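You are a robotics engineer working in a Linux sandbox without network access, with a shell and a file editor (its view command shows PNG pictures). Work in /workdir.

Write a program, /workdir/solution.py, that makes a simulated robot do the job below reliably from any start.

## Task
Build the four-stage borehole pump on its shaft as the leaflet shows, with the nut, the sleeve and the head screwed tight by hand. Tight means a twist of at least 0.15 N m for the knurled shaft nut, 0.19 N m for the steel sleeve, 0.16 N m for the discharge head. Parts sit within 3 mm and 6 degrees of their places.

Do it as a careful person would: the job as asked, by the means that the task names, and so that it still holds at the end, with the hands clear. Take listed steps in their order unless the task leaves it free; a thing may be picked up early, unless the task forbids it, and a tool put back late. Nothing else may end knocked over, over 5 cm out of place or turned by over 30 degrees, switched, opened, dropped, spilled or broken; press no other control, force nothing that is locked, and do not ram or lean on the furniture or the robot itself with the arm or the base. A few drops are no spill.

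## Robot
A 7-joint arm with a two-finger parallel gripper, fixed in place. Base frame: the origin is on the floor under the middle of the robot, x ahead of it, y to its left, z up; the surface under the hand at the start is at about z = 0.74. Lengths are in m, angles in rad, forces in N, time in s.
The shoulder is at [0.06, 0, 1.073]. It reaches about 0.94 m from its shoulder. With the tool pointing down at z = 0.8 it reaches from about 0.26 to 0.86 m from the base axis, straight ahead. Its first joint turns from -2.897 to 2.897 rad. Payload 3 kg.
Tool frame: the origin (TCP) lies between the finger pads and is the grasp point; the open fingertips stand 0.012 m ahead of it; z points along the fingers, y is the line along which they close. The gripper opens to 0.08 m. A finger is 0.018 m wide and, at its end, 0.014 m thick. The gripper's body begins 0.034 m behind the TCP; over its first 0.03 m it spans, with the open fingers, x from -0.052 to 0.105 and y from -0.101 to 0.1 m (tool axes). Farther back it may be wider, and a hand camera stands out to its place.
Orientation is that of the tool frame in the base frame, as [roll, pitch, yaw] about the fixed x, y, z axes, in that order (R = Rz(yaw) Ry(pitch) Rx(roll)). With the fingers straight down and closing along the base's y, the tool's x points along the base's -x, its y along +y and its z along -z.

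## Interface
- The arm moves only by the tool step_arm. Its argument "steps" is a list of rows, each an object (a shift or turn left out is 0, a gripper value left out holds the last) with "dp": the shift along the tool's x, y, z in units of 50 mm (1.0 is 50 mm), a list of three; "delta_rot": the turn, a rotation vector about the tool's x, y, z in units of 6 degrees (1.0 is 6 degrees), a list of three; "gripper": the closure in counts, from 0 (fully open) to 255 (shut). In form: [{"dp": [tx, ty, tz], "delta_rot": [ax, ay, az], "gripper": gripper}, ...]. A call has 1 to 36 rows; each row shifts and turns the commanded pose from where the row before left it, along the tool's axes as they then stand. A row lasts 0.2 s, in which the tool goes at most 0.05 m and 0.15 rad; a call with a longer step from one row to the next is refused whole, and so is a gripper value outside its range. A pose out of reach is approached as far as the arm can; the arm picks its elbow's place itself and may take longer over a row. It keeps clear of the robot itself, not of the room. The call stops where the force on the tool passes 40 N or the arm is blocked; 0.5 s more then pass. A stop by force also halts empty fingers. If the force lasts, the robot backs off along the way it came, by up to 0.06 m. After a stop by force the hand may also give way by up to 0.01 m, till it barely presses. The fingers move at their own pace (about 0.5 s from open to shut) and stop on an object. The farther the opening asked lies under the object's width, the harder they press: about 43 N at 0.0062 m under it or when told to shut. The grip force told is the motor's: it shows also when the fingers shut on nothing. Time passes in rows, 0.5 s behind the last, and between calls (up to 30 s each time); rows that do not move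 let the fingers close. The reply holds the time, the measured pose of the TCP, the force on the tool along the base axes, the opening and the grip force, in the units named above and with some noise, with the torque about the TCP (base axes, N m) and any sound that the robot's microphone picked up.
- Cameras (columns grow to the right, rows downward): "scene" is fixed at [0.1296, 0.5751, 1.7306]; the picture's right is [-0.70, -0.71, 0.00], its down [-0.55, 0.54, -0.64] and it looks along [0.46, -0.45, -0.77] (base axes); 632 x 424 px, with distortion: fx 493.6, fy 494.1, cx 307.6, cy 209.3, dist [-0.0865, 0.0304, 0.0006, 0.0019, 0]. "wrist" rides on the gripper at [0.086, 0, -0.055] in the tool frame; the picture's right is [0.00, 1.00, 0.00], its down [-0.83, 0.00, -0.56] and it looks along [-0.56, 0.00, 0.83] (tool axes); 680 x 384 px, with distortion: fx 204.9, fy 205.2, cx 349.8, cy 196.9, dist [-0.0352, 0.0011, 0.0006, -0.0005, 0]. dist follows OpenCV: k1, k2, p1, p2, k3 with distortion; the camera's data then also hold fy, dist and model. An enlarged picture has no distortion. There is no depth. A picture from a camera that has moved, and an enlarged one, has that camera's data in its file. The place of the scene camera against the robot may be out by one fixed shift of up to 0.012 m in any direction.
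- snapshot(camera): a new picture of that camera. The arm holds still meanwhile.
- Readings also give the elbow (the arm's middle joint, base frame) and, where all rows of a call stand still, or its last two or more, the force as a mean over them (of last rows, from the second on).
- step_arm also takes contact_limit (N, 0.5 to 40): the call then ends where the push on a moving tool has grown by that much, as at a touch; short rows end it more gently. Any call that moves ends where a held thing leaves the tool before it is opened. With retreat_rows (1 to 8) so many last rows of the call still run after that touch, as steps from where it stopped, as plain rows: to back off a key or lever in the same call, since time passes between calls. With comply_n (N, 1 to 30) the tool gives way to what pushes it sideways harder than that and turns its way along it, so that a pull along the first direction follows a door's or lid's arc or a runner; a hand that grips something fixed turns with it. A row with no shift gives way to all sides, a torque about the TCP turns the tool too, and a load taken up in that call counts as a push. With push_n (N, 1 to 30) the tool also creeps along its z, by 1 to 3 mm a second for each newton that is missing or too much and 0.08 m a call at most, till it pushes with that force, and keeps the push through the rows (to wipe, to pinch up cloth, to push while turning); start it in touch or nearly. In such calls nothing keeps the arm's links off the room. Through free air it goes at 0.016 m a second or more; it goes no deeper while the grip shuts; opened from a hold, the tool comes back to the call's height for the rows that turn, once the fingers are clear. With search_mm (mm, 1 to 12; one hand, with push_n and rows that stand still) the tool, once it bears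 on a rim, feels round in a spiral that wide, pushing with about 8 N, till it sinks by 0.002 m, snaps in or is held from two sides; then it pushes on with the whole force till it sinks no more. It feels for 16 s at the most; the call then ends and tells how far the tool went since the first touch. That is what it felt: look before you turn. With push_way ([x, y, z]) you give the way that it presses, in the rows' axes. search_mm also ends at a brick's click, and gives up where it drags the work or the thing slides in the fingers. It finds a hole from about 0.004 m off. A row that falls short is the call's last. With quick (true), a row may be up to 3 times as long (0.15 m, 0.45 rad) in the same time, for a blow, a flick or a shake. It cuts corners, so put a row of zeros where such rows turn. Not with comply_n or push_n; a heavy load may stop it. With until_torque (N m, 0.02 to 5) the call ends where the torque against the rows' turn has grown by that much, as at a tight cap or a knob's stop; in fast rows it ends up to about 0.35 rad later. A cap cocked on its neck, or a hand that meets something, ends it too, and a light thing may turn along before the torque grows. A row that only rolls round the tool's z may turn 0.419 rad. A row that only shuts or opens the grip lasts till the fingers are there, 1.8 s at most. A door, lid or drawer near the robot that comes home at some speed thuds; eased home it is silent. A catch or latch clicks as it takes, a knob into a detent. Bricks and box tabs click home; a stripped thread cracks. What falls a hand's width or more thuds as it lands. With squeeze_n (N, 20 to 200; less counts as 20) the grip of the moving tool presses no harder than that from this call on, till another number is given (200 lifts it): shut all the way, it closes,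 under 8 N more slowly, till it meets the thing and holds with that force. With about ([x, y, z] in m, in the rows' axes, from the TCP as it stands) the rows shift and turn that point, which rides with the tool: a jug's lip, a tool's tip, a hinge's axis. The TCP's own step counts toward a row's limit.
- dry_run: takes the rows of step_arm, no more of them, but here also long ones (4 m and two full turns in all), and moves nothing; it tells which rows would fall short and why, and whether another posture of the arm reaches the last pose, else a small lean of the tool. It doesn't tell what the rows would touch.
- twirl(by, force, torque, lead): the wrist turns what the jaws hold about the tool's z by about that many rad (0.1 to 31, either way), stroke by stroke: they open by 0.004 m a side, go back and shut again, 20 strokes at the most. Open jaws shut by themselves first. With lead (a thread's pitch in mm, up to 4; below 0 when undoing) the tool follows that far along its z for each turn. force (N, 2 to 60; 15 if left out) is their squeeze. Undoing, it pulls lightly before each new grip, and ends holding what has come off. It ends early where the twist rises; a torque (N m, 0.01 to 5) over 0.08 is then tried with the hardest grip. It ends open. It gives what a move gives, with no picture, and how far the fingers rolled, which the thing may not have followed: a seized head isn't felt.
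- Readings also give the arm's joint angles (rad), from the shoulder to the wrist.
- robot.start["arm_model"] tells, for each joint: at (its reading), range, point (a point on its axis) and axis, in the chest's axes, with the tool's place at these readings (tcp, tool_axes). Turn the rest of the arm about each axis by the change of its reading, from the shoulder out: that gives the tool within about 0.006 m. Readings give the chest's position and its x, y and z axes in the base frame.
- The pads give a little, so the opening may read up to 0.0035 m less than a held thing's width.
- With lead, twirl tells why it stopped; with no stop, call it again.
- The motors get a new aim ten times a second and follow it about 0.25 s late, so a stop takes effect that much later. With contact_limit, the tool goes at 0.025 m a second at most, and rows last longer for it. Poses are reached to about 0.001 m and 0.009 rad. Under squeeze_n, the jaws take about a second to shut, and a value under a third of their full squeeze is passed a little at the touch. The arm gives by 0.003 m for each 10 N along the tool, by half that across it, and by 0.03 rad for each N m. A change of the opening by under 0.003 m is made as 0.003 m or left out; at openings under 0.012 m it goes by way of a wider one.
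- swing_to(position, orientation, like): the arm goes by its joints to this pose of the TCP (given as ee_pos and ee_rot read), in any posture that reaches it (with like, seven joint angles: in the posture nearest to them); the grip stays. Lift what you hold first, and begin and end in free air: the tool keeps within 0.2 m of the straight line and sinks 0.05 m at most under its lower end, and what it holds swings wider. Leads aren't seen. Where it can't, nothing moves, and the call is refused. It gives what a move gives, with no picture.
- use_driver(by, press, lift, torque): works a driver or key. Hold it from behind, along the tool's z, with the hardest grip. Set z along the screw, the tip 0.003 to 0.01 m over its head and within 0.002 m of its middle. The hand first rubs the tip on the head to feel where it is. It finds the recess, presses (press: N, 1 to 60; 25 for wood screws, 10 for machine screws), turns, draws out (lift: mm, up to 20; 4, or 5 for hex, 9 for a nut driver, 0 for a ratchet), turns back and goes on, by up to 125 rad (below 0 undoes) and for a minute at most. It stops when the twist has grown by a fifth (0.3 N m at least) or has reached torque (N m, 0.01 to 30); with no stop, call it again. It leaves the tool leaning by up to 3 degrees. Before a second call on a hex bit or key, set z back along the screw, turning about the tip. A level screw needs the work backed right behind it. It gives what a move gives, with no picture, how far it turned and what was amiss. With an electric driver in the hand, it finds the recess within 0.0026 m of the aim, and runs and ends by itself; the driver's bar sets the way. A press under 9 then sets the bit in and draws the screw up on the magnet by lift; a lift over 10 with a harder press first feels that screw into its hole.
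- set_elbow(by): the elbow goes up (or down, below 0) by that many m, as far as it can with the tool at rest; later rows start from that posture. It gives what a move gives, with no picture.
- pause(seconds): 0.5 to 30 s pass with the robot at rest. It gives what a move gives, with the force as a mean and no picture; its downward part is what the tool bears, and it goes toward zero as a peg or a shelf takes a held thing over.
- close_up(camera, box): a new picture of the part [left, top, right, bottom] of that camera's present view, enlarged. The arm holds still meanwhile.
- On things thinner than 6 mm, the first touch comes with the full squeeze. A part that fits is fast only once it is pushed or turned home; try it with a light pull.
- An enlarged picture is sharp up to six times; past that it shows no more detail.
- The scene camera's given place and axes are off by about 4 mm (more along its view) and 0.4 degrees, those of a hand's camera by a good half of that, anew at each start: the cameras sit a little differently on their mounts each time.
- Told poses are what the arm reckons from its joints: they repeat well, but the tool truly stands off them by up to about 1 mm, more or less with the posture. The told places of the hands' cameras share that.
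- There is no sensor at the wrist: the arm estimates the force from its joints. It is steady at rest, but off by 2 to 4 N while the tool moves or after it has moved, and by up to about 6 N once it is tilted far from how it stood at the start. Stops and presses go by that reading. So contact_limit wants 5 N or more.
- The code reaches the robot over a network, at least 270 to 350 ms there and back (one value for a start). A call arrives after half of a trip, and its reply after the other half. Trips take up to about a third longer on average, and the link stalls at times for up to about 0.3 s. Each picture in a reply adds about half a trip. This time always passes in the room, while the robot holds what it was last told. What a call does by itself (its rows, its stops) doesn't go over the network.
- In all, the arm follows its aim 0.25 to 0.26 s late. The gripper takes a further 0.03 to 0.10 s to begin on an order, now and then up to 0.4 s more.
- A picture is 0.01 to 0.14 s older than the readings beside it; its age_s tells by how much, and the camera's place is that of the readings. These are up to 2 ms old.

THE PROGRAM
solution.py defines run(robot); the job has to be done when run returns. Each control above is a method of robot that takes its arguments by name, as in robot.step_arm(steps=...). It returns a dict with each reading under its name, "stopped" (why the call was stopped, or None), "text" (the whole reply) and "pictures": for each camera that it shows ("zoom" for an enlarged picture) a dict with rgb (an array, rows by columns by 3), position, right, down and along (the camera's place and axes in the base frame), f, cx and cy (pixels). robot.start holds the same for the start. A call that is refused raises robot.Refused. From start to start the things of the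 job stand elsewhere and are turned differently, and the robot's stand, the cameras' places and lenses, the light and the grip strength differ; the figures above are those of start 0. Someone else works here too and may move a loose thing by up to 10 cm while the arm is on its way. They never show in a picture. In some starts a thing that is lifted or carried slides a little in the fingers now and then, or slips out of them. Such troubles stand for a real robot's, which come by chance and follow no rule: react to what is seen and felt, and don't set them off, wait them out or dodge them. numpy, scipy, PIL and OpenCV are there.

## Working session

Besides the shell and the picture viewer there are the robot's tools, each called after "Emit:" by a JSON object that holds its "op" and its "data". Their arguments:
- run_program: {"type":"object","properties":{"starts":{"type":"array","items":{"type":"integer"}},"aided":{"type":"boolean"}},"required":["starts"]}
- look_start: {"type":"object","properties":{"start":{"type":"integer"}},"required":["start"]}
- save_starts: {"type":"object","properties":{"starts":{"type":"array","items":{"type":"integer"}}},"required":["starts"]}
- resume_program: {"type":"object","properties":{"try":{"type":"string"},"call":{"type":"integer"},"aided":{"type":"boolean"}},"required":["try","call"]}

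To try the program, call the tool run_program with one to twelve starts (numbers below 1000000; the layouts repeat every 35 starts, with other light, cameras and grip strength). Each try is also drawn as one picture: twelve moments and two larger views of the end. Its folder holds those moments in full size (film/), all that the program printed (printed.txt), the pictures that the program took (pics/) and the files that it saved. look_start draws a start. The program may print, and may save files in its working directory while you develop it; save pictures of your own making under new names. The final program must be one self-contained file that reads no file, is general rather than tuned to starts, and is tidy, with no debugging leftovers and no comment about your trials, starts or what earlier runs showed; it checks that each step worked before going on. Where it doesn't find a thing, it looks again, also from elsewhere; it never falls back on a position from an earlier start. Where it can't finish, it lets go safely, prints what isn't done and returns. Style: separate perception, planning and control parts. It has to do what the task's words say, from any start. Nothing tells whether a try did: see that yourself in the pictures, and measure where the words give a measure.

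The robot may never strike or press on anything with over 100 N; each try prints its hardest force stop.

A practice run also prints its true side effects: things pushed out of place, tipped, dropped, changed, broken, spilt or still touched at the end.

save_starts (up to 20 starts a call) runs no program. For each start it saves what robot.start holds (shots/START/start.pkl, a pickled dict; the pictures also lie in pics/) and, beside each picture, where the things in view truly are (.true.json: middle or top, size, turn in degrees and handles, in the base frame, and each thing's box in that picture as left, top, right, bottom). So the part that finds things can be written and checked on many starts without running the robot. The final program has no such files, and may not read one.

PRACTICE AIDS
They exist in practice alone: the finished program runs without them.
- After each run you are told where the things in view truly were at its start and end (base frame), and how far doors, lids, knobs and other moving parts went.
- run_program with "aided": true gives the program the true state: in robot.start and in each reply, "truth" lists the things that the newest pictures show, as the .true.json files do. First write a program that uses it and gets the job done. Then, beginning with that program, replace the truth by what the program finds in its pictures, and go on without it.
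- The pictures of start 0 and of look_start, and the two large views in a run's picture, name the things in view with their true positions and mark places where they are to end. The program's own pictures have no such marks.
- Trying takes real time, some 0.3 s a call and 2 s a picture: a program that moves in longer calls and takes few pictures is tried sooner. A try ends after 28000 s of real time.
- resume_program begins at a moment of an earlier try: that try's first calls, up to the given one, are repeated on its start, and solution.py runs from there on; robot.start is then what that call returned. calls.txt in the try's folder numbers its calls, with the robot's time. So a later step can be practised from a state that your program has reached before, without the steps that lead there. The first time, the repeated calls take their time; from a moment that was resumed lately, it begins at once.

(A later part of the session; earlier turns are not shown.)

Emit:
{"op": "run_program", "data": {"starts": [183,184,185,186,187,188,189,190,191,192,193,194]}}

```text
start 183: the program ran to its end; ended at 1001 s after 414 calls; force stops 0; side effects: none; picture: runs/059_start183/film.png
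truly, at the start (base frame, m): stage impeller middle [0.483, 0.087, 0.751], turned 91.0 degrees; diffuser bowl middle [0.664, -0.349, 0.751], turned -153.0 degrees; stage impeller middle [0.616, 0.289, 0.751], turned 13.0 degrees; diffuser bowl middle [0.467, -0.227, 0.751], turned 46.0 degrees; stage impeller middle [0.44, 0.218, 0.751], turned 160.0 degrees; diffuser bowl middle [0.591, -0.252, 0.751], turned 169.0 degrees; stage impeller middle [0.52, 0.161, 0.751], turned 16.0 degrees; diffuser bowl middle [0.728, -0.192, 0.751], turned 169.0 degrees; shaft bush middle [0.798, 0.092, 0.746], turned -179.0 degrees; valve seat middle [0.375, 0.092, 0.758], turned -55.0 degrees; check valve middle [0.539, 0.078, 0.752], turned -4.0 degrees; knurled shaft nut middle [0.65, 0.106, 0.746], turned -86.0 degrees; steel sleeve middle [0.6, -0.142, 0.768], turned -175.0 degrees; discharge head middle [0.768, -0.083, 0.759], turned -79.0 degrees
truly, at the end (base frame, m): valve seat middle [0.605, 0.0, 0.899], turned -64.0 degrees; check valve middle [0.605, -0.001, 0.925], turned 6.0 degrees; steel sleeve middle [0.605, 0.0, 0.856], turned -72.0 degrees; discharge head middle [0.605, 0.0, 0.939], turned -70.0 degrees; leaflet middle [0.958, -0.072, 0.873], turned -92.0 degrees
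The pump is built.

start 184: the program ran to its end; ended at 1569 s after 632 calls; force stops 0; side effects: none; picture: runs/059_start184/film.png
truly, at the start (base frame, m): stage impeller middle [0.528, 0.165, 0.751], turned -7.0 degrees; diffuser bowl middle [0.629, 0.221, 0.751], turned 1.0 degrees; stage impeller middle [0.374, 0.417, 0.751], turned -4.0 degrees; diffuser bowl middle [0.865, 0.18, 0.751], turned 11.0 degrees; stage impeller middle [0.57, 0.098, 0.751], turned -125.0 degrees; diffuser bowl middle [0.777, 0.277, 0.751], turned -148.0 degrees; stage impeller middle [0.459, 0.328, 0.751], turned -46.0 degrees; diffuser bowl middle [0.926, 0.067, 0.751], turned 126.0 degrees; shaft bush middle [0.729, 0.457, 0.746], turned 84.0 degrees; valve seat middle [0.499, 0.433, 0.758], turned 77.0 degrees; check valve middle [0.623, 0.533, 0.752], turned 68.0 degrees; knurled shaft nut middle [0.639, 0.463, 0.746], turned -141.0 degrees; steel sleeve middle [0.702, 0.053, 0.768], turned -6.0 degrees; discharge head middle [0.744, 0.359, 0.759], turned -38.0 degrees
truly, at the end (base frame, m): valve seat middle [0.604, 0.322, 0.899], turned 73.0 degrees; check valve middle [0.604, 0.323, 0.925], turned 54.0 degrees; steel sleeve middle [0.605, 0.322, 0.856], turned 89.0 degrees; discharge head middle [0.605, 0.322, 0.939], turned -25.0 degrees; leaflet middle [0.783, 0.596, 0.873], turned -44.0 degrees
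Step 12: the check valve is not in its place.
Step 13: no thread is found; the steel sleeve has to be turned over.
The pump is built.

start 185: the program ran to its end; ended at 1189 s after 485 calls; force stops 0; side effects: none; picture: runs/059_start185/film.png
truly, at the start (base frame, m): stage impeller middle [0.219, 0.707, 0.751], turned -46.0 degrees; diffuser bowl middle [0.514, 0.633, 0.751], turned 47.0 degrees; stage impeller middle [0.329, 0.507, 0.751], turned 83.0 degrees; diffuser bowl middle [0.6, 0.335, 0.751], turned -175.0 degrees; stage impeller middle [0.256, 0.424, 0.751], turned -121.0 degrees; diffuser bowl middle [0.652, 0.398, 0.751], turned 44.0 degrees; stage impeller middle [0.369, 0.652, 0.751], turned 155.0 degrees; diffuser bowl middle [0.343, 0.256, 0.751], turned -15.0 degrees; shaft bush middle [0.452, 0.679, 0.746], turned -40.0 degrees; valve seat middle [0.138, 0.632, 0.758], turned 138.0 degrees; check valve middle [0.429, 0.567, 0.752], turned -112.0 degrees; knurled shaft nut middle [0.511, 0.538, 0.746], turned -52.0 degrees; steel sleeve middle [0.798, 0.374, 0.768], turned 171.0 degrees; discharge head middle [0.612, 0.532, 0.759], turned 132.0 degrees
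truly, at the end (base frame, m): valve seat middle [0.463, 0.463, 0.899], turned 107.0 degrees; check valve middle [0.463, 0.462, 0.925], turned -127.0 degrees; steel sleeve middle [0.463, 0.463, 0.856], turned -19.0 degrees; discharge head middle [0.463, 0.463, 0.939], turned 136.0 degrees; leaflet middle [0.592, 0.805, 0.873], turned -49.0 degrees
Step 1: the stage impeller is no longer where it was.
The pump is built.

start 186: the program ran to its end; ended at 1635 s after 649 calls; force stops 0; side effects: none; picture: runs/059_start186/film.png
truly, at the start (base frame, m): stage impeller middle [0.289, 0.616, 0.751], turned -32.0 degrees; diffuser bowl middle [0.614, 0.302, 0.751], turned -56.0 degrees; stage impeller middle [0.447, 0.633, 0.751], turned -44.0 degrees; diffuser bowl middle [0.51, 0.247, 0.751], turned -124.0 degrees; stage impeller middle [0.81, 0.472, 0.751], turned 79.0 degrees; diffuser bowl middle [0.853, 0.387, 0.751], turned -7.0 degrees; stage impeller middle [0.493, 0.34, 0.751], turned 84.0 degrees; diffuser bowl middle [0.773, 0.317, 0.751], turned 50.0 degrees; shaft bush middle [0.345, 0.338, 0.746], turned -62.0 degrees; valve seat middle [0.365, 0.545, 0.758], turned -49.0 degrees; check valve middle [0.415, 0.735, 0.752], turned -157.0 degrees; knurled shaft nut middle [0.613, 0.558, 0.746], turned -3.0 degrees; steel sleeve middle [0.71, 0.176, 0.768], turned -30.0 degrees; discharge head middle [0.64, 0.416, 0.759], turned 137.0 degrees
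truly, at the end (base frame, m): valve seat middle [0.534, 0.463, 0.899], turned -53.0 degrees; check valve middle [0.534, 0.462, 0.925], turned -176.0 degrees; steel sleeve middle [0.534, 0.463, 0.856], turned -175.0 degrees; discharge head middle [0.534, 0.463, 0.939], turned 145.0 degrees; leaflet middle [0.677, 0.735, 0.873], turned -34.0 degrees
Step 14: the discharge head slipped in the fingers.
Step 13: no thread is found; the steel sleeve has to be turned over.
The pump is built.

start 187: the program ran to its end; ended at 1547 s after 620 calls; force stops 0; side effects: none; picture: runs/059_start187/film.png
truly, at the start (base frame, m): stage impeller middle [0.52, 0.201, 0.751], turned -172.0 degrees; diffuser bowl middle [0.44, 0.275, 0.751], turned -44.0 degrees; stage impeller middle [0.41, 0.398, 0.751], turned 122.0 degrees; diffuser bowl middle [0.602, 0.166, 0.751], turned 64.0 degrees; stage impeller middle [0.761, 0.403, 0.751], turned 14.0 degrees; diffuser bowl middle [0.586, 0.494, 0.751], turned -5.0 degrees; stage impeller middle [0.39, 0.589, 0.751], turned -127.0 degrees; diffuser bowl middle [0.741, 0.239, 0.751], turned 180.0 degrees; shaft bush middle [0.739, 0.477, 0.746], turned -142.0 degrees; valve seat middle [0.463, 0.533, 0.758], turned 138.0 degrees; check valve middle [0.42, 0.66, 0.752], turned 75.0 degrees; knurled shaft nut middle [0.686, 0.439, 0.746], turned 57.0 degrees; steel sleeve middle [0.712, 0.099, 0.768], turned -31.0 degrees; discharge head middle [0.7, 0.337, 0.759], turned -19.0 degrees
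truly, at the end (base frame, m): valve seat middle [0.569, 0.357, 0.899], turned 123.0 degrees; check valve middle [0.568, 0.358, 0.925], turned 49.0 degrees; steel sleeve middle [0.569, 0.357, 0.856], turned -175.0 degrees; discharge head middle [0.569, 0.357, 0.939], turned 5.0 degrees; leaflet middle [0.789, 0.63, 0.873], turned -41.0 degrees
Step 13: the fingers missed the steel sleeve.
Step 13: no thread is found; the steel sleeve has to be turned over.
The pump is built.

start 188: the program ran to its end; ended at 1726 s after 701 calls; force stops 1, the hardest at 40 N; side effects: none; picture: runs/059_start188/film.png
truly, at the start (base frame, m): stage impeller middle [0.516, -0.24, 0.751], turned 18.0 degrees; diffuser bowl middle [0.726, -0.229, 0.751], turned 5.0 degrees; stage impeller middle [0.689, -0.14, 0.751], turned 97.0 degrees; diffuser bowl middle [0.59, -0.316, 0.751], turned 91.0 degrees; stage impeller middle [0.481, -0.12, 0.751], turned 171.0 degrees; diffuser bowl middle [0.407, -0.23, 0.751], turned -113.0 degrees; stage impeller middle [0.646, -0.237, 0.751], turned -12.0 degrees; diffuser bowl middle [0.562, -0.441, 0.751], turned -76.0 degrees; shaft bush middle [0.584, 0.036, 0.746], turned 56.0 degrees; valve seat middle [0.654, 0.165, 0.758], turned -120.0 degrees; check valve middle [0.653, 0.011, 0.752], turned 47.0 degrees; knurled shaft nut middle [0.776, -0.09, 0.746], turned 90.0 degrees; steel sleeve middle [0.605, -0.554, 0.768], turned -10.0 degrees; discharge head middle [0.717, -0.395, 0.759], turned 39.0 degrees
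truly, at the end (base frame, m): valve seat middle [0.605, -0.15, 0.899], turned -141.0 degrees; check valve middle [0.605, -0.15, 0.925], turned 1.0 degrees; steel sleeve middle [0.605, -0.15, 0.856], turned -56.0 degrees; discharge head middle [0.605, -0.15, 0.939], turned 41.0 degrees; leaflet middle [0.928, -0.02, 0.873], turned -85.0 degrees
Step 1: the stage impeller slipped in the fingers.
Step 12: the check valve slipped in the fingers.
Step 13: no thread is found; the steel sleeve has to be turned over.
Step 13: the steel sleeve slipped in the fingers.
The pump is built.

start 189: the program ran to its end; ended at 1159 s after 495 calls; force stops 0; side effects: none; picture: runs/059_start189/film.png
truly, at the start (base frame, m): stage impeller middle [0.45, 0.629, 0.751], turned 91.0 degrees; diffuser bowl middle [0.857, 0.27, 0.751], turned -20.0 degrees; stage impeller middle [0.584, 0.592, 0.751], turned 177.0 degrees; diffuser bowl middle [0.892, 0.166, 0.751], turned -64.0 degrees; stage impeller middle [0.427, 0.503, 0.751], turned -154.0 degrees; diffuser bowl middle [0.791, 0.111, 0.751], turned 173.0 degrees; stage impeller middle [0.388, 0.37, 0.751], turned 175.0 degrees; diffuser bowl middle [0.455, 0.221, 0.751], turned -74.0 degrees; shaft bush middle [0.74, 0.336, 0.746], turned -109.0 degrees; valve seat middle [0.377, 0.571, 0.758], turned -84.0 degrees; check valve middle [0.614, 0.537, 0.752], turned 41.0 degrees; knurled shaft nut middle [0.537, 0.487, 0.746], turned 178.0 degrees; steel sleeve middle [0.663, 0.168, 0.768], turned -172.0 degrees; discharge head middle [0.745, 0.453, 0.759], turned -125.0 degrees
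truly, at the end (base frame, m): valve seat middle [0.569, 0.357, 0.899], turned -99.0 degrees; check valve middle [0.569, 0.357, 0.925], turned 35.0 degrees; steel sleeve middle [0.569, 0.357, 0.856], turned 155.0 degrees; discharge head middle [0.569, 0.357, 0.939], turned -135.0 degrees; leaflet middle [0.817, 0.631, 0.873], turned -35.0 degrees
Step 3: the fingers missed the stage impeller.
The pump is built.

start 190: the program ran to its end; ended at 1039 s after 419 calls; force stops 0; side effects: none; picture: runs/059_start190/film.png
truly, at the start (base frame, m): stage impeller middle [0.717, 0.226, 0.751], turned 88.0 degrees; diffuser bowl middle [0.551, 0.088, 0.751], turned 150.0 degrees; stage impeller middle [0.774, 0.1, 0.751], turned 81.0 degrees; diffuser bowl middle [0.67, -0.183, 0.751], turned 128.0 degrees; stage impeller middle [0.798, -0.129, 0.751], turned -133.0 degrees; diffuser bowl middle [0.615, -0.298, 0.751], turned -178.0 degrees; stage impeller middle [0.665, 0.075, 0.751], turned 14.0 degrees; diffuser bowl middle [0.454, -0.426, 0.751], turned 16.0 degrees; shaft bush middle [0.825, 0.045, 0.746], turned -109.0 degrees; valve seat middle [0.446, 0.157, 0.758], turned 151.0 degrees; check valve middle [0.532, -0.18, 0.752], turned -34.0 degrees; knurled shaft nut middle [0.674, -0.011, 0.746], turned 123.0 degrees; steel sleeve middle [0.423, -0.106, 0.768], turned 179.0 degrees; discharge head middle [0.754, -0.227, 0.759], turned -95.0 degrees
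truly, at the end (base frame, m): valve seat middle [0.605, -0.1, 0.899], turned 122.0 degrees; check valve middle [0.605, -0.1, 0.925], turned -24.0 degrees; steel sleeve middle [0.605, -0.1, 0.856], turned 109.0 degrees; discharge head middle [0.605, -0.1, 0.939], turned -90.0 degrees; leaflet middle [0.967, -0.155, 0.873], turned -88.0 degrees
The pump is built.

start 191: the program ran to its end; ended at 964 s after 389 calls; force stops 0; side effects: none; picture: runs/059_start191/film.png
truly, at the start (base frame, m): stage impeller middle [0.671, -0.304, 0.751], turned 143.0 degrees; diffuser bowl middle [0.467, -0.437, 0.751], turned 158.0 degrees; stage impeller middle [0.596, 0.002, 0.751], turned 40.0 degrees; diffuser bowl middle [0.434, -0.175, 0.751], turned -52.0 degrees; stage impeller middle [0.76, 0.189, 0.751], turned 87.0 degrees; diffuser bowl middle [0.499, -0.013, 0.751], turned 7.0 degrees; stage impeller middle [0.7, -0.004, 0.751], turned -140.0 degrees; diffuser bowl middle [0.593, -0.325, 0.751], turned 87.0 degrees; shaft bush middle [0.523, -0.249, 0.746], turned 178.0 degrees; valve seat middle [0.573, 0.133, 0.758], turned -17.0 degrees; check valve middle [0.733, 0.063, 0.752], turned 18.0 degrees; knurled shaft nut middle [0.794, 0.012, 0.746], turned 27.0 degrees; steel sleeve middle [0.785, -0.433, 0.768], turned -175.0 degrees; discharge head middle [0.763, -0.142, 0.759], turned 25.0 degrees
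truly, at the end (base frame, m): valve seat middle [0.605, -0.15, 0.899], turned -48.0 degrees; check valve middle [0.605, -0.149, 0.925], turned -1.0 degrees; steel sleeve middle [0.605, -0.15, 0.856], turned -85.0 degrees; discharge head middle [0.605, -0.15, 0.939], turned 22.0 degrees; leaflet middle [0.965, -0.099, 0.873], turned -98.0 degrees
Step 5: the stage impeller is no longer where it was.
The pump is built.

start 192: the program ran to its end; ended at 1526 s after 615 calls; force stops 2, the hardest at 40 N; side effects: none; picture: runs/059_start192/film.png
truly, at the start (base frame, m): stage impeller middle [0.501, 0.564, 0.751], turned 3.0 degrees; diffuser bowl middle [0.605, 0.333, 0.751], turned -101.0 degrees; stage impeller middle [0.416, 0.446, 0.751], turned 31.0 degrees; diffuser bowl middle [0.587, 0.201, 0.751], turned -82.0 degrees; stage impeller middle [0.708, 0.34, 0.751], turned 157.0 degrees; diffuser bowl middle [0.453, 0.285, 0.751], turned -102.0 degrees; stage impeller middle [0.314, 0.475, 0.751], turned -126.0 degrees; diffuser bowl middle [0.709, 0.18, 0.751], turned -128.0 degrees; shaft bush middle [0.599, 0.487, 0.746], turned 42.0 degrees; valve seat middle [0.375, 0.658, 0.758], turned -92.0 degrees; check valve middle [0.464, 0.713, 0.752], turned 25.0 degrees; knurled shaft nut middle [0.555, 0.504, 0.746], turned -62.0 degrees; steel sleeve middle [0.858, 0.353, 0.768], turned 88.0 degrees; discharge head middle [0.677, 0.467, 0.759], turned 169.0 degrees
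truly, at the end (base frame, m): valve seat middle [0.534, 0.392, 0.899], turned -117.0 degrees; check valve middle [0.534, 0.392, 0.925], turned 5.0 degrees; steel sleeve middle [0.534, 0.393, 0.856], turned 54.0 degrees; discharge head middle [0.534, 0.393, 0.939], turned -164.0 degrees; leaflet middle [0.737, 0.705, 0.873], turned -50.0 degrees
Step 13: no thread is found; the steel sleeve has to be turned over.
The pump is built.

start 193: the program ran to its end; ended at 1551 s after 607 calls; force stops 0; side effects: none; picture: runs/059_start193/film.png
truly, at the start (base frame, m): stage impeller middle [0.413, 0.448, 0.751], turned 172.0 degrees; diffuser bowl middle [0.541, 0.145, 0.751], turned 3.0 degrees; stage impeller middle [0.596, 0.422, 0.751], turned 139.0 degrees; diffuser bowl middle [0.775, 0.256, 0.751], turned -42.0 degrees; stage impeller middle [0.621, 0.069, 0.751], turned -155.0 degrees; diffuser bowl middle [0.746, 0.052, 0.751], turned 88.0 degrees; stage impeller middle [0.746, 0.345, 0.751], turned -14.0 degrees; diffuser bowl middle [0.618, 0.146, 0.751], turned -120.0 degrees; shaft bush middle [0.451, 0.389, 0.746], turned 178.0 degrees; valve seat middle [0.488, 0.289, 0.758], turned 15.0 degrees; check valve middle [0.697, 0.48, 0.752], turned -175.0 degrees; knurled shaft nut middle [0.666, 0.354, 0.746], turned -132.0 degrees; steel sleeve middle [0.489, 0.041, 0.768], turned -27.0 degrees; discharge head middle [0.778, 0.167, 0.759], turned 15.0 degrees
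truly, at the end (base frame, m): valve seat middle [0.605, 0.25, 0.899], turned 4.0 degrees; check valve middle [0.605, 0.25, 0.925], turned 175.0 degrees; steel sleeve middle [0.605, 0.25, 0.856], turned 49.0 degrees; discharge head middle [0.605, 0.25, 0.939], turned 20.0 degrees; leaflet middle [0.953, 0.267, 0.873], turned -85.0 degrees
Step 13: no thread is found; the steel sleeve has to be turned over.
The pump is built.

start 194: the program ran to its end; ended at 1541 s after 603 calls; force stops 0; side effects: none; picture: runs/059_start194/film.png
truly, at the start (base frame, m): stage impeller middle [0.798, 0.21, 0.751], turned -173.0 degrees; diffuser bowl middle [0.653, 0.123, 0.751], turned -20.0 degrees; stage impeller middle [0.648, 0.245, 0.751], turned -106.0 degrees; diffuser bowl middle [0.575, -0.152, 0.751], turned -29.0 degrees; stage impeller middle [0.659, -0.184, 0.751], turned 88.0 degrees; diffuser bowl middle [0.572, -0.276, 0.751], turned -27.0 degrees; stage impeller middle [0.517, 0.046, 0.751], turned 48.0 degrees; diffuser bowl middle [0.477, -0.147, 0.751], turned 103.0 degrees; shaft bush middle [0.711, 0.001, 0.746], turned -35.0 degrees; valve seat middle [0.459, -0.05, 0.758], turned -118.0 degrees; check valve middle [0.582, 0.245, 0.752], turned -92.0 degrees; knurled shaft nut middle [0.725, -0.047, 0.746], turned -69.0 degrees; steel sleeve middle [0.705, -0.288, 0.768], turned 31.0 degrees; discharge head middle [0.799, -0.054, 0.759], turned 94.0 degrees
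truly, at the end (base frame, m): valve seat middle [0.605, -0.05, 0.899], turned -118.0 degrees; check valve middle [0.605, -0.05, 0.925], turned -122.0 degrees; steel sleeve middle [0.605, -0.05, 0.856], turned -26.0 degrees; discharge head middle [0.605, -0.05, 0.939], turned 80.0 degrees; leaflet middle [0.965, -0.065, 0.873], turned -83.0 degrees
Step 13: no thread is found; the steel sleeve has to be turned over.
The pump is built.
```

```bash
cd /workdir; sed -n 420,860p solution.py
```

```text
    """Adjusts the numbers `start` till the shape at the pose `place(numbers)` lies on the
    edges in the views. `spread` tells how far each number may be expected to be off.
    Returns the adjusted numbers."""
    start, spread = np.array(start, float), np.array(spread, float)
    numbers = start.copy()
    for width in widths:
        pose = place(numbers)
        edges = [edges_in_view(v, shape, pose) for v in views]
        if sum(len(points) for points, _ in edges) < 30:
            break

        def pixels_at(trial):
            placed = place(trial)
            return [v.project(placed.apply(points)) for v, (points, _) in zip(views, edges)]

        for _ in range(3):
            pose = place(numbers)
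            normals = [v.normals(pose.apply(p), t @ pose.R.T) for v, (p, t) in zip(views, edges)]
            pixels = pixels_at(numbers)
            hits = [nearest_edges(v, px, n, width) for v, px, n in zip(views, pixels, normals) if len(px)]
            misses, weights = (np.concatenate(h) for h in zip(*hits))
            slopes = np.array([
                ((np.vstack(pixels_at(numbers + step)) - np.vstack(pixels)) * np.vstack(normals)).sum(axis=1)
                for step in np.diag(spread * 1e-3)]).T / 1e-3
            change = np.zeros(len(numbers))
            for _ in range(4):
                trust = 0.2 * weights / (1 + ((misses - slopes @ change) / (0.3 * width)) ** 2)
                change = np.linalg.solve(slopes.T @ (slopes * trust[:, None]) + np.eye(len(numbers)),
                                         slopes.T @ (trust * misses) - (numbers - start) / spread)
            numbers = numbers + change * spread
    return numbers




WRIST_CAMERA = np.array([0.086, 0.0, -0.055])


def hand_screen(tool, opening):
    """A test for which points the hand's body and fingers hide from the wrist camera."""
    def hidden(points):
        ray = tool.inverse().apply(points) - WRIST_CAMERA
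        covered = -ray[..., 0] > 2.6 * ray[..., 2]
        for face in (0.011, 0.0, -0.011):
            share = (face - WRIST_CAMERA[0]) / np.minimum(ray[..., 0], -1e-6)
            out = np.abs(ray[..., 1]) * share - opening / 2
            ahead = WRIST_CAMERA[2] + ray[..., 2] * share
            covered |= (share < 1) & (ahead < 0.013) & (out > -0.001) & (
                out < 0.017 + np.clip(-ahead * 0.7, 0, 0.015))
        return covered
    return hidden


# ======================================================================================
# Perception: colour survey of the bench
# ======================================================================================

def tones(rgb):
    """Per pixel, in logarithms: red over green, blue over green, brightness."""
    log = cv2.GaussianBlur(np.log(rgb.astype(np.float32) + 8), (0, 0), 0.7)
    return np.dstack([log[..., 0] - log[..., 1], log[..., 2] - log[..., 1], log.mean(axis=2)])


def colour_masks(tone):
    """Sorts tones, taken relative to the bench top's, into the colours of the job."""
    red, blue, bright = np.moveaxis(tone, -1, 0)
    grey = (red + blue > 0.065) & (np.abs(red - 0.07) < 0.12) & (np.abs(blue - 0.1) < 0.14)
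    warm = (blue < -0.2) & (red > 0.08) & (red < 0.6)
    return {"bench": (np.hypot(red, blue) < 0.05) & (bright > -0.7) & (bright < 0.45),
            "red": (red > 0.4) & (blue > -0.3),
            "blue": blue - red > 0.6,
            "brass": warm,
            "yellow": warm & (blue < -0.7) & (bright > -0.3),
            "grey": grey | (bright > 0.55) | (bright < -1.2),
            "dark": grey & (bright < -0.25) & (blue > red),
            "pale": grey & (bright > -0.35) & (red > blue + 0.02),
            "steel": grey & (bright > -0.25) & (red < blue + 0.025) | (bright > 0.65)}


def disc(radius):
    return cv2.getStructuringElement(cv2.MORPH_ELLIPSE, (int(radius) * 2 + 1,) * 2)


def mean_under(kernel, values):
    return cv2.filter2D(values.astype(np.float32), -1, kernel / np.float32(kernel.sum()),
                        borderType=cv2.BORDER_CONSTANT)


def grown(mask, radius):
    return cv2.dilate(mask.astype(np.uint8), disc(radius)) > 0


def square_grid(half, step):
    axis = np.arange(-round(half / step), round(half / step) + 1) * step
    return np.array([[x, y, 0] for x in axis for y in axis])


class Patch:
    """A square piece of the bench as one view shows it, redrawn as if from straight above."""
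    CELL = 2 * MM
    HEIGHT = TABLE_Z + 10 * MM

    def __init__(self, view, centre, half):
        self.view = view
        axis = np.arange(-half, half, self.CELL)
        x, y = np.meshgrid(centre[0] + axis, centre[1] + axis, indexing="ij")
        self.points = np.dstack([x, y, np.full(x.shape, self.HEIGHT)])
        self.in_view = view.shows(self.points)
        tone = sample(tones(view.rgb), view.project(self.points))
        tone -= self._bench_tone(tone)
        for _ in range(2):
            bare = (colour_masks(tone)["bench"] & self.in_view).astype(np.float32)
            tone -= cv2.GaussianBlur(tone * bare[..., None], (0, 0), 20) / (
                cv2.GaussianBlur(bare, (0, 0), 20)[..., None] + 0.02)
        self.masks = {name: mask & self.in_view for name, mask in colour_masks(tone).items()}
        self.masks["open"] = self.in_view.copy()

    def _bench_tone(self, tone):
        """The commonest tone among the greenest third of the patch."""
        values = tone[self.in_view] if self.in_view.any() else np.zeros((1, 3), np.float32)
        values = values[::max(1, len(values) // 20000)]
        tint = values[:, :2].max(axis=1)
        common = np.median(values[tint <= np.percentile(tint, 35)], axis=0)
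        for _ in range(4):
            alike = np.hypot(*(values - common)[:, :2].T) < 0.04
            common = np.median(values[alike], axis=0) if alike.any() else common
        return common

    def cells_of(self, points):
        """The cells (row, column) in which these points are seen."""
        eye = self.view.pose.p
        depth = np.maximum(eye[2] - points[..., 2:], 0.02)
        shadow = eye + (points - eye) * (eye[2] - self.HEIGHT) / depth
        return np.round((shadow - self.points[0, 0])[..., :2] / self.CELL).astype(np.int32)

    def point_at(self, cell, z):
        """The point at height z that is seen in this cell."""
        eye = self.view.pose.p
        point = self.points[0, 0] + np.array([cell[0], cell[1], 0]) * self.CELL
        return eye + (point - eye) * (eye[2] - z) / (eye[2] - self.HEIGHT)

    def cover_of(self, corners):
        """The cells that the convex body with these corners covers in the view."""
        hull = cv2.convexHull(np.ascontiguousarray(self.cells_of(corners)[:, ::-1]))
        return cv2.fillConvexPoly(np.zeros(self.in_view.shape, np.uint8), hull, 1) > 0

    def blank(self, cells):
        for mask in self.masks.values():
            mask &= ~cells

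    def blank_surroundings(self):
        """Leaves out what is not bench top and is too large for a part or runs out of view."""
        other = cv2.morphologyEx((self.masks["open"] & ~self.masks["bench"]).astype(np.uint8),
                                 cv2.MORPH_OPEN, disc(2))
        _, labels, stats, _ = cv2.connectedComponentsWithStats(other)
        unwanted = np.hypot(stats[:, 2], stats[:, 3]) * self.CELL > 0.4
        unwanted[np.unique(labels[grown(~np.pad(self.in_view[1:-1, 1:-1], 1), 3)])] = True
        unwanted[0] = False
        self.blank(grown(unwanted[labels], 2))

    def spots(self, colour, radius, least):
        """The cells in which a round spot of this colour and size lies, the best first."""
        mask, radius = self.masks[colour], radius / self.CELL
        ring = disc(1.35 * radius + 5)
        ring -= np.pad(disc(1.35 * radius + 1), 4)
        score = cv2.GaussianBlur(mean_under(disc(radius), mask) - 0.8 * mean_under(ring, mask), (0, 0), 1.5)
        cells = np.argwhere((score == cv2.dilate(score, disc(radius))) & (score > least))
        return sorted(cells, key=lambda cell: -score[tuple(cell)])


def find_stand(patch):
    """The rough place of a blue plate with a brass middle; None if there is none."""
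    blue, brass = patch.masks["blue"], patch.masks["brass"]
    score = (np.minimum(mean_under(disc(30), blue), 0.5) * np.minimum(mean_under(disc(26), brass), 0.15)
             * mean_under(disc(28), blue | brass) * (mean_under(disc(70), patch.masks["bench"]) > 0.35))
    if score.max() < 0.015:
        return None
    return patch.point_at(np.unravel_index(score.argmax(), score.shape), TABLE_Z + 12 * MM)


LEAFLET_HALF_WIDTH, LEAFLET_DEPTH, LEAFLET_HEIGHT = 0.205, 0.145, 0.265


def leaflet_points(across, up):
    """Points of the leaflet's leaning face; its frame sits on its foot, x pointing backwards."""
    across, up = (g.ravel() for g in np.meshgrid(across, up))
    return np.c_[up * LEAFLET_DEPTH, across * LEAFLET_HALF_WIDTH, up * LEAFLET_HEIGHT]


def find_leaflet(views, stand):
    """The leaflet's pose, from the large pale sheet near the stand; None if there is none."""
    sheets = []
    for view in views:
        tone = tones(view.rgb)
        around = view.project(prism(stand, 0.11, 0, sides=90))
        tone -= np.median(sample(tone, around[view.in_frame(around)]), axis=0)
        paper = (colour_masks(tone)["pale"] & (tone[..., 2] > 0.1)).astype(np.float32)
        sheets.append(cv2.GaussianBlur(paper, (0, 0), 1.5))
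    foot = np.linspace(-0.9, 0.9, 9)
    inside = np.vstack([leaflet_points([-0.95, -0.5, 0, 0.5, 0.95], np.linspace(0.1, 0.95, 6)),
                        leaflet_points(foot, [0.035])])
    outside = np.vstack([leaflet_points([-1.07, 1.07], np.linspace(0.05, 0.9, 6)),
                         leaflet_points(foot, [0]) - [0.015, 0, 0]])

    def paper_share(points):
        return np.mean([sample(s, v.project(points)).mean(axis=1) for v, s in zip(views, sheets)], axis=0)

    def best_of(places, yaws):
        scores = np.array([paper_share(places[:, None] + inside @ rot_z(yaw).T)
                           - paper_share(places[:, None] + outside @ rot_z(yaw).T) for yaw in yaws])
        i, j = np.unravel_index(scores.argmax(), scores.shape)
        return scores[i, j], yaws[i], places[j]

    away = heading(stand.p - SHOULDER)
    score, yaw, place = best_of(stand.p + 0.25 * level(away) + square_grid(0.24, 0.016),
                                away + np.arange(-64, 65, 8) * DEG)
    score, yaw, place = best_of(place + square_grid(0.03, 0.004), yaw + np.arange(-8, 9, 2) * DEG)
    return Pose(place, rot_z(yaw)) if score > 0.15 else None


def find_standing_sleeve(patch):
    """The sleeve on its end. Its wall mirrors the bench; only its rim shows, as a thin ring."""
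    top = TABLE_Z + SLEEVE_SHAPE.height
    eye = patch.view.pose.p[2]
    radius = 0.027 / patch.CELL * (eye - patch.HEIGHT) / (eye - top)
    steel = patch.masks["steel"]
    size = int(radius) + 8

    def on_ring(ring_radius, mask):
        ring = cv2.circle(np.zeros((2 * size + 1,) * 2, np.uint8), (size, size), round(ring_radius), 1)
        return mean_under(ring, mask)

    score = on_ring(radius, grown(steel, 1)) - on_ring(radius - 6, steel) - on_ring(radius + 6, steel)
    if score.max() < 0.65:
        return None
    return Thing(SLEEVE, standing_at(patch.point_at(np.unravel_index(score.argmax(), score.shape), top)))


def find_lying_sleeve(patch):
    """The sleeve on its side, where its outline best covers steel; None if there is none."""
    steel, grey = patch.masks["steel"], patch.masks["grey"] | patch.masks["steel"]
    density = mean_under(disc(18), steel)
    if density.max() < 0.25:
        return None
    rough, reach = np.array(np.unravel_index(density.argmax(), density.shape)), 60
    place = patch.point_at(rough, TABLE_Z + SLEEVE_SHAPE.radius)

    def around(mask, half):
        return np.pad(mask, half)[rough[0]:rough[0] + 2 * half + 1, rough[1]:rough[1] + 2 * half + 1]

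    steel, grey, bench = (around(m, 2 * reach) for m in (steel, grey, patch.masks["bench"]))
    best = (0.42, None)
    for yaw in np.arange(0, 180, 4) * DEG:
        pose = resting_at(SLEEVE_SHAPE, place, yaw, 90 * DEG)
        outline = around(patch.cover_of(prism(pose, SLEEVE_SHAPE.radius, SLEEVE_SHAPE.height)), reach)
        border = grown(outline, 5) & ~outline
        score = mean_under(outline, 0.3 * steel + 0.7 * grey - 0.3 * bench) - 0.3 * mean_under(border, grey)
        cell = np.array(np.unravel_index(score.argmax(), score.shape))
        if score.max() > best[0]:
            centre = patch.point_at(rough + cell - 2 * reach, TABLE_Z + SLEEVE_SHAPE.radius)
            best = score.max(), Thing(SLEEVE, resting_at(SLEEVE_SHAPE, centre, yaw, 90 * DEG))
    return best[1]


def find_things(patch):
    """The loose parts in a patch, by colour and size. Each is blanked once it is found."""
    things = []

    def take(thing):
        things.append(thing)
        patch.blank(grown(patch.cover_of(thing.outline()), 2))

    sleeve = find_standing_sleeve(patch) or find_lying_sleeve(patch)
    if sleeve:
        take(sleeve)
    for kind, least in ((SEAT, 0.4), (VALVE, 0.48), (HEAD, 0.55), (BOWL, 0.4), (IMPELLER, 0.36),
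                        (VALVE, 0.3), (NUT, 0.36), (BUSH, 0.33)):
        for cell in patch.spots(kind.colour, kind.shape.radius, least):
            if patch.masks["open"][tuple(cell)]:
                take(Thing(kind, standing_at(patch.point_at(cell, TABLE_Z + 0.45 * kind.shape.height))))
    return things


class Bench:
    """What is known of the bench: the stand, the leaflet, the loose parts, the bare top."""
    HALF = 0.66
    STEEPEST_VIEW = 48 * DEG

    def __init__(self, stand, leaflet):
        self.stand, self.leaflet = stand, leaflet
        self.middle = stand.p.copy()
        self.stack_top = TABLE_Z + 53 * MM
        self.things = []
        self.top = None

    def update(self, view):
        """Takes in a wide view: adds what it shows and forgets what has left its place."""
        patch = Patch(view, self.middle, self.HALF)
        eye = view.pose.p
        steep = np.linalg.norm((patch.points - eye)[..., :2], axis=-1) < (
            (eye[2] - TABLE_Z) * np.tan(self.STEEPEST_VIEW))
        bare = patch.masks["bench"] & steep
        self.top = bare if self.top is None else self.top | bare
        self.things = [t for t in self.things if not self._is_bare(patch, bare, t)]

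        patch.blank(patch.cover_of(prism(self.stand, 0.033, self.stack_top - TABLE_Z + 0.003)))
        patch.blank(patch.cover_of(prism(self.stand, 0.008, SHAFT_TOP - TABLE_Z + 0.003)))
        patch.masks["blue"] &= ~patch.cover_of(prism(self.stand, 0.086, 0.008, 4, 45 * DEG))
        if self.leaflet:
            patch.blank(patch.cover_of(self.leaflet.apply(np.vstack([
                leaflet_points([-1.05, 1.05], [-0.03, 1.03]), [[0.21, 0.215, 0], [0.21, -0.215, 0]]]))))
        patch.blank_surroundings()
        for thing in find_things(patch):
            cell = np.clip(patch.cells_of(thing.centre), 0, len(steep) - 1)
            if steep[tuple(cell)]:
                self.note(thing)

    @staticmethod
    def _is_bare(patch, bare, thing):
        shape = thing.kind.shape
        top = thing.centre + abs(thing.pose.R[2, 2]) * shape.height / 2 * UP
        cover = patch.cover_of(prism(Pose(top), shape.radius, 0))
        return cover.any() and bare[cover].mean() > 0.87

    def note(self, thing):
        """Records a thing in place of any that were believed to be where it is."""
        self.things = [t for t in self.things if gap(t.centre, thing.centre) > 0.8 * (
            t.kind.shape.radius + thing.kind.shape.radius)] + [thing]

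    def forget(self, thing):
        self.things = [t for t in self.things if t is not thing]

    def with_only(self, things, stack_top=None):
        """The bench as it would be with just these things, and the pump built up so high."""
        other = copy.copy(self)
        other.things, other.stack_top = things, stack_top or self.stack_top
        return other

    def edge_distance(self, points):
        """How far these points lie inside the part of the bench top that has been seen."""
        solid = cv2.morphologyEx(np.pad(self.top, 60).astype(np.uint8), cv2.MORPH_CLOSE, disc(18))
        _, labels, stats, _ = cv2.connectedComponentsWithStats(1 - solid)
        solid |= (stats[:, cv2.CC_STAT_AREA] * Patch.CELL ** 2 < 0.05)[labels]
        depth = cv2.distanceTransform(solid, cv2.DIST_L2, 3) * Patch.CELL
        return sample(depth, ((points - self.middle)[..., 1::-1] + self.HALF) / Patch.CELL + 60)


# ======================================================================================
# Perception: exact poses from enlarged pictures
# ======================================================================================

GOOD_FIT, SURE_FIT = 0.6, 0.8
NO_SHIFT = np.zeros((1, 3))


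def fit_quality(views, shape, pose):
    return float(np.mean([edge_scores(v, shape, pose, NO_SHIFT, 1.5)[0] for v in views]))


def best_shifts(view, shape, poses, shifts, blur):
    """Each pose at its best shift, the best of them first."""
    scored = []
    for pose in poses:
        scores = edge_scores(view, shape, pose, shifts, blur)
        scored.append((scores.max(), pose.shifted(shifts[scores.argmax()])))
    return [pose for _, pose in sorted(scored, key=lambda s: -s[0])]


def refine(view, shape, guesses, spread, axes=np.eye(3), pivot=None, widths=SEARCH_WIDTHS):
    """Fits the shape, starting from each guess; returns the best pose and its quality.
    `spread` holds three shifts along and three turns about `axes`, through `pivot`."""
    results = []
    for guess in guesses:
        frame = Pose(guess.apply(UP * shape.height / 2) if pivot is None else pivot, axes)
        local = frame.inverse() @ guess

        def place(numbers):
            return frame @ Pose(numbers[:3], rot(numbers[3:])) @ local

        pose = place(fit_edges([view], shape, place, np.zeros(6), np.maximum(spread, 1e-6), widths))
        results.append((pose, fit_quality([view], shape, pose)))
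    return max(results, key=lambda r: r[1])


def turned(pose, angles):
    return [pose @ Pose(np.zeros(3), rot_z(a)) for a in angles]


def locate_stand(view, rough):
    """The stand's pose near a rough place, and the quality of the fit."""
    step = 2.5 / view.scale_at(rough)
    guesses = best_shifts(view, STAND_SHAPE, turned(standing_at(rough), np.arange(0, 90, 5) * DEG),
                          square_grid(0.025, step), 2.5)
    return refine(view, STAND_SHAPE, guesses[:2], [0.003, 0.003, 0, 0, 0, 0.05])


def calibrate(overviews, tip_views, stand):
    """From views evenly spread round the stand: its exact pose, how the camera sits on the
    hand, and the quality of the fit in the worst overview."""
    views = overviews + tip_views

    def place(numbers):
        for view in views:
            view.set_mount(numbers[3:])
        return standing_at(numbers, numbers[2])

    place(np.zeros(9))
    seen = [best_shifts(view, STAND_SHAPE, [stand], square_grid(0.016, 0.0008), 2.5)[0].p for view in overviews]
    middle = np.mean(seen, axis=0)
    shift = np.mean([(middle - point) @ view.told.R for view, point in zip(overviews, seen)], axis=0)
    numbers = [*middle[:2], heading(stand.R[:, 0]), *shift, 0, 0, 0]
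    for used, widths in ((overviews, (12, 8, 5, 3)), (views, (12, 8, 5, 3, 2.5))):
        numbers = fit_edges(used, STAND_SHAPE, place, numbers, [0.005, 0.005, 0.05, *[0.003] * 3, *[0.004] * 3], widths)
    stand = place(numbers)
    return stand, numbers[3:], min(fit_quality([view], STAND_SHAPE, stand) for view in overviews)


def locate_shaft(views, stand):
    """The shaft's axis, from close views all round its tip, and the quality of the fit.
    The pose's x axis points to a corner of the shaft's hexagon."""
    poses, shifts = turned(stand, np.arange(0, 60, 4) * DEG), square_grid(0.003, 0.0002)
    fits = [refine(view, SHAFT_SHAPE, best_shifts(view, SHAFT_SHAPE, poses, shifts, 2.0)[:3],
                   [0.001, 0.001, 0, 0, 0, 0.1], widths=(4, 3, 2.5)) for view in views]
    corner = np.mean([quality * np.exp(6j * heading(pose.R[:, 0])) for pose, quality in fits])
    return standing_at(np.mean([pose.p for pose, _ in fits], axis=0), np.angle(corner) / 6), abs(corner)


def spun(kind, poses):
    """These poses, with each turn of the part's hexagon if it has one."""
    return [p for pose in poses for p in turned(pose, np.arange(-30, 30, 10) * DEG if kind.hexagon else [0])]


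def locate_near(view, thing, reach):
    """The thing's pose within `reach` of where it is believed to be, and the fit's quality."""
    kind, middle = thing.kind, Pose(thing.centre)
    shifts = square_grid(reach, max(2.5 / view.scale_at(thing.centre), reach / 50))
    swings = [0] if thing.on_end else np.arange(-9, 10, 3) * DEG
    poses = [pose @ middle.inverse() @ thing.pose for pose in turned(middle, swings)]
    guesses = best_shifts(view, kind.shape, spun(kind, poses), shifts, 2.5)[:3]
    return refine(view, kind.shape, guesses, [0.003, 0.003, 0, 0, 0, 0.1 * (kind.hexagon or not thing.on_end)])
```

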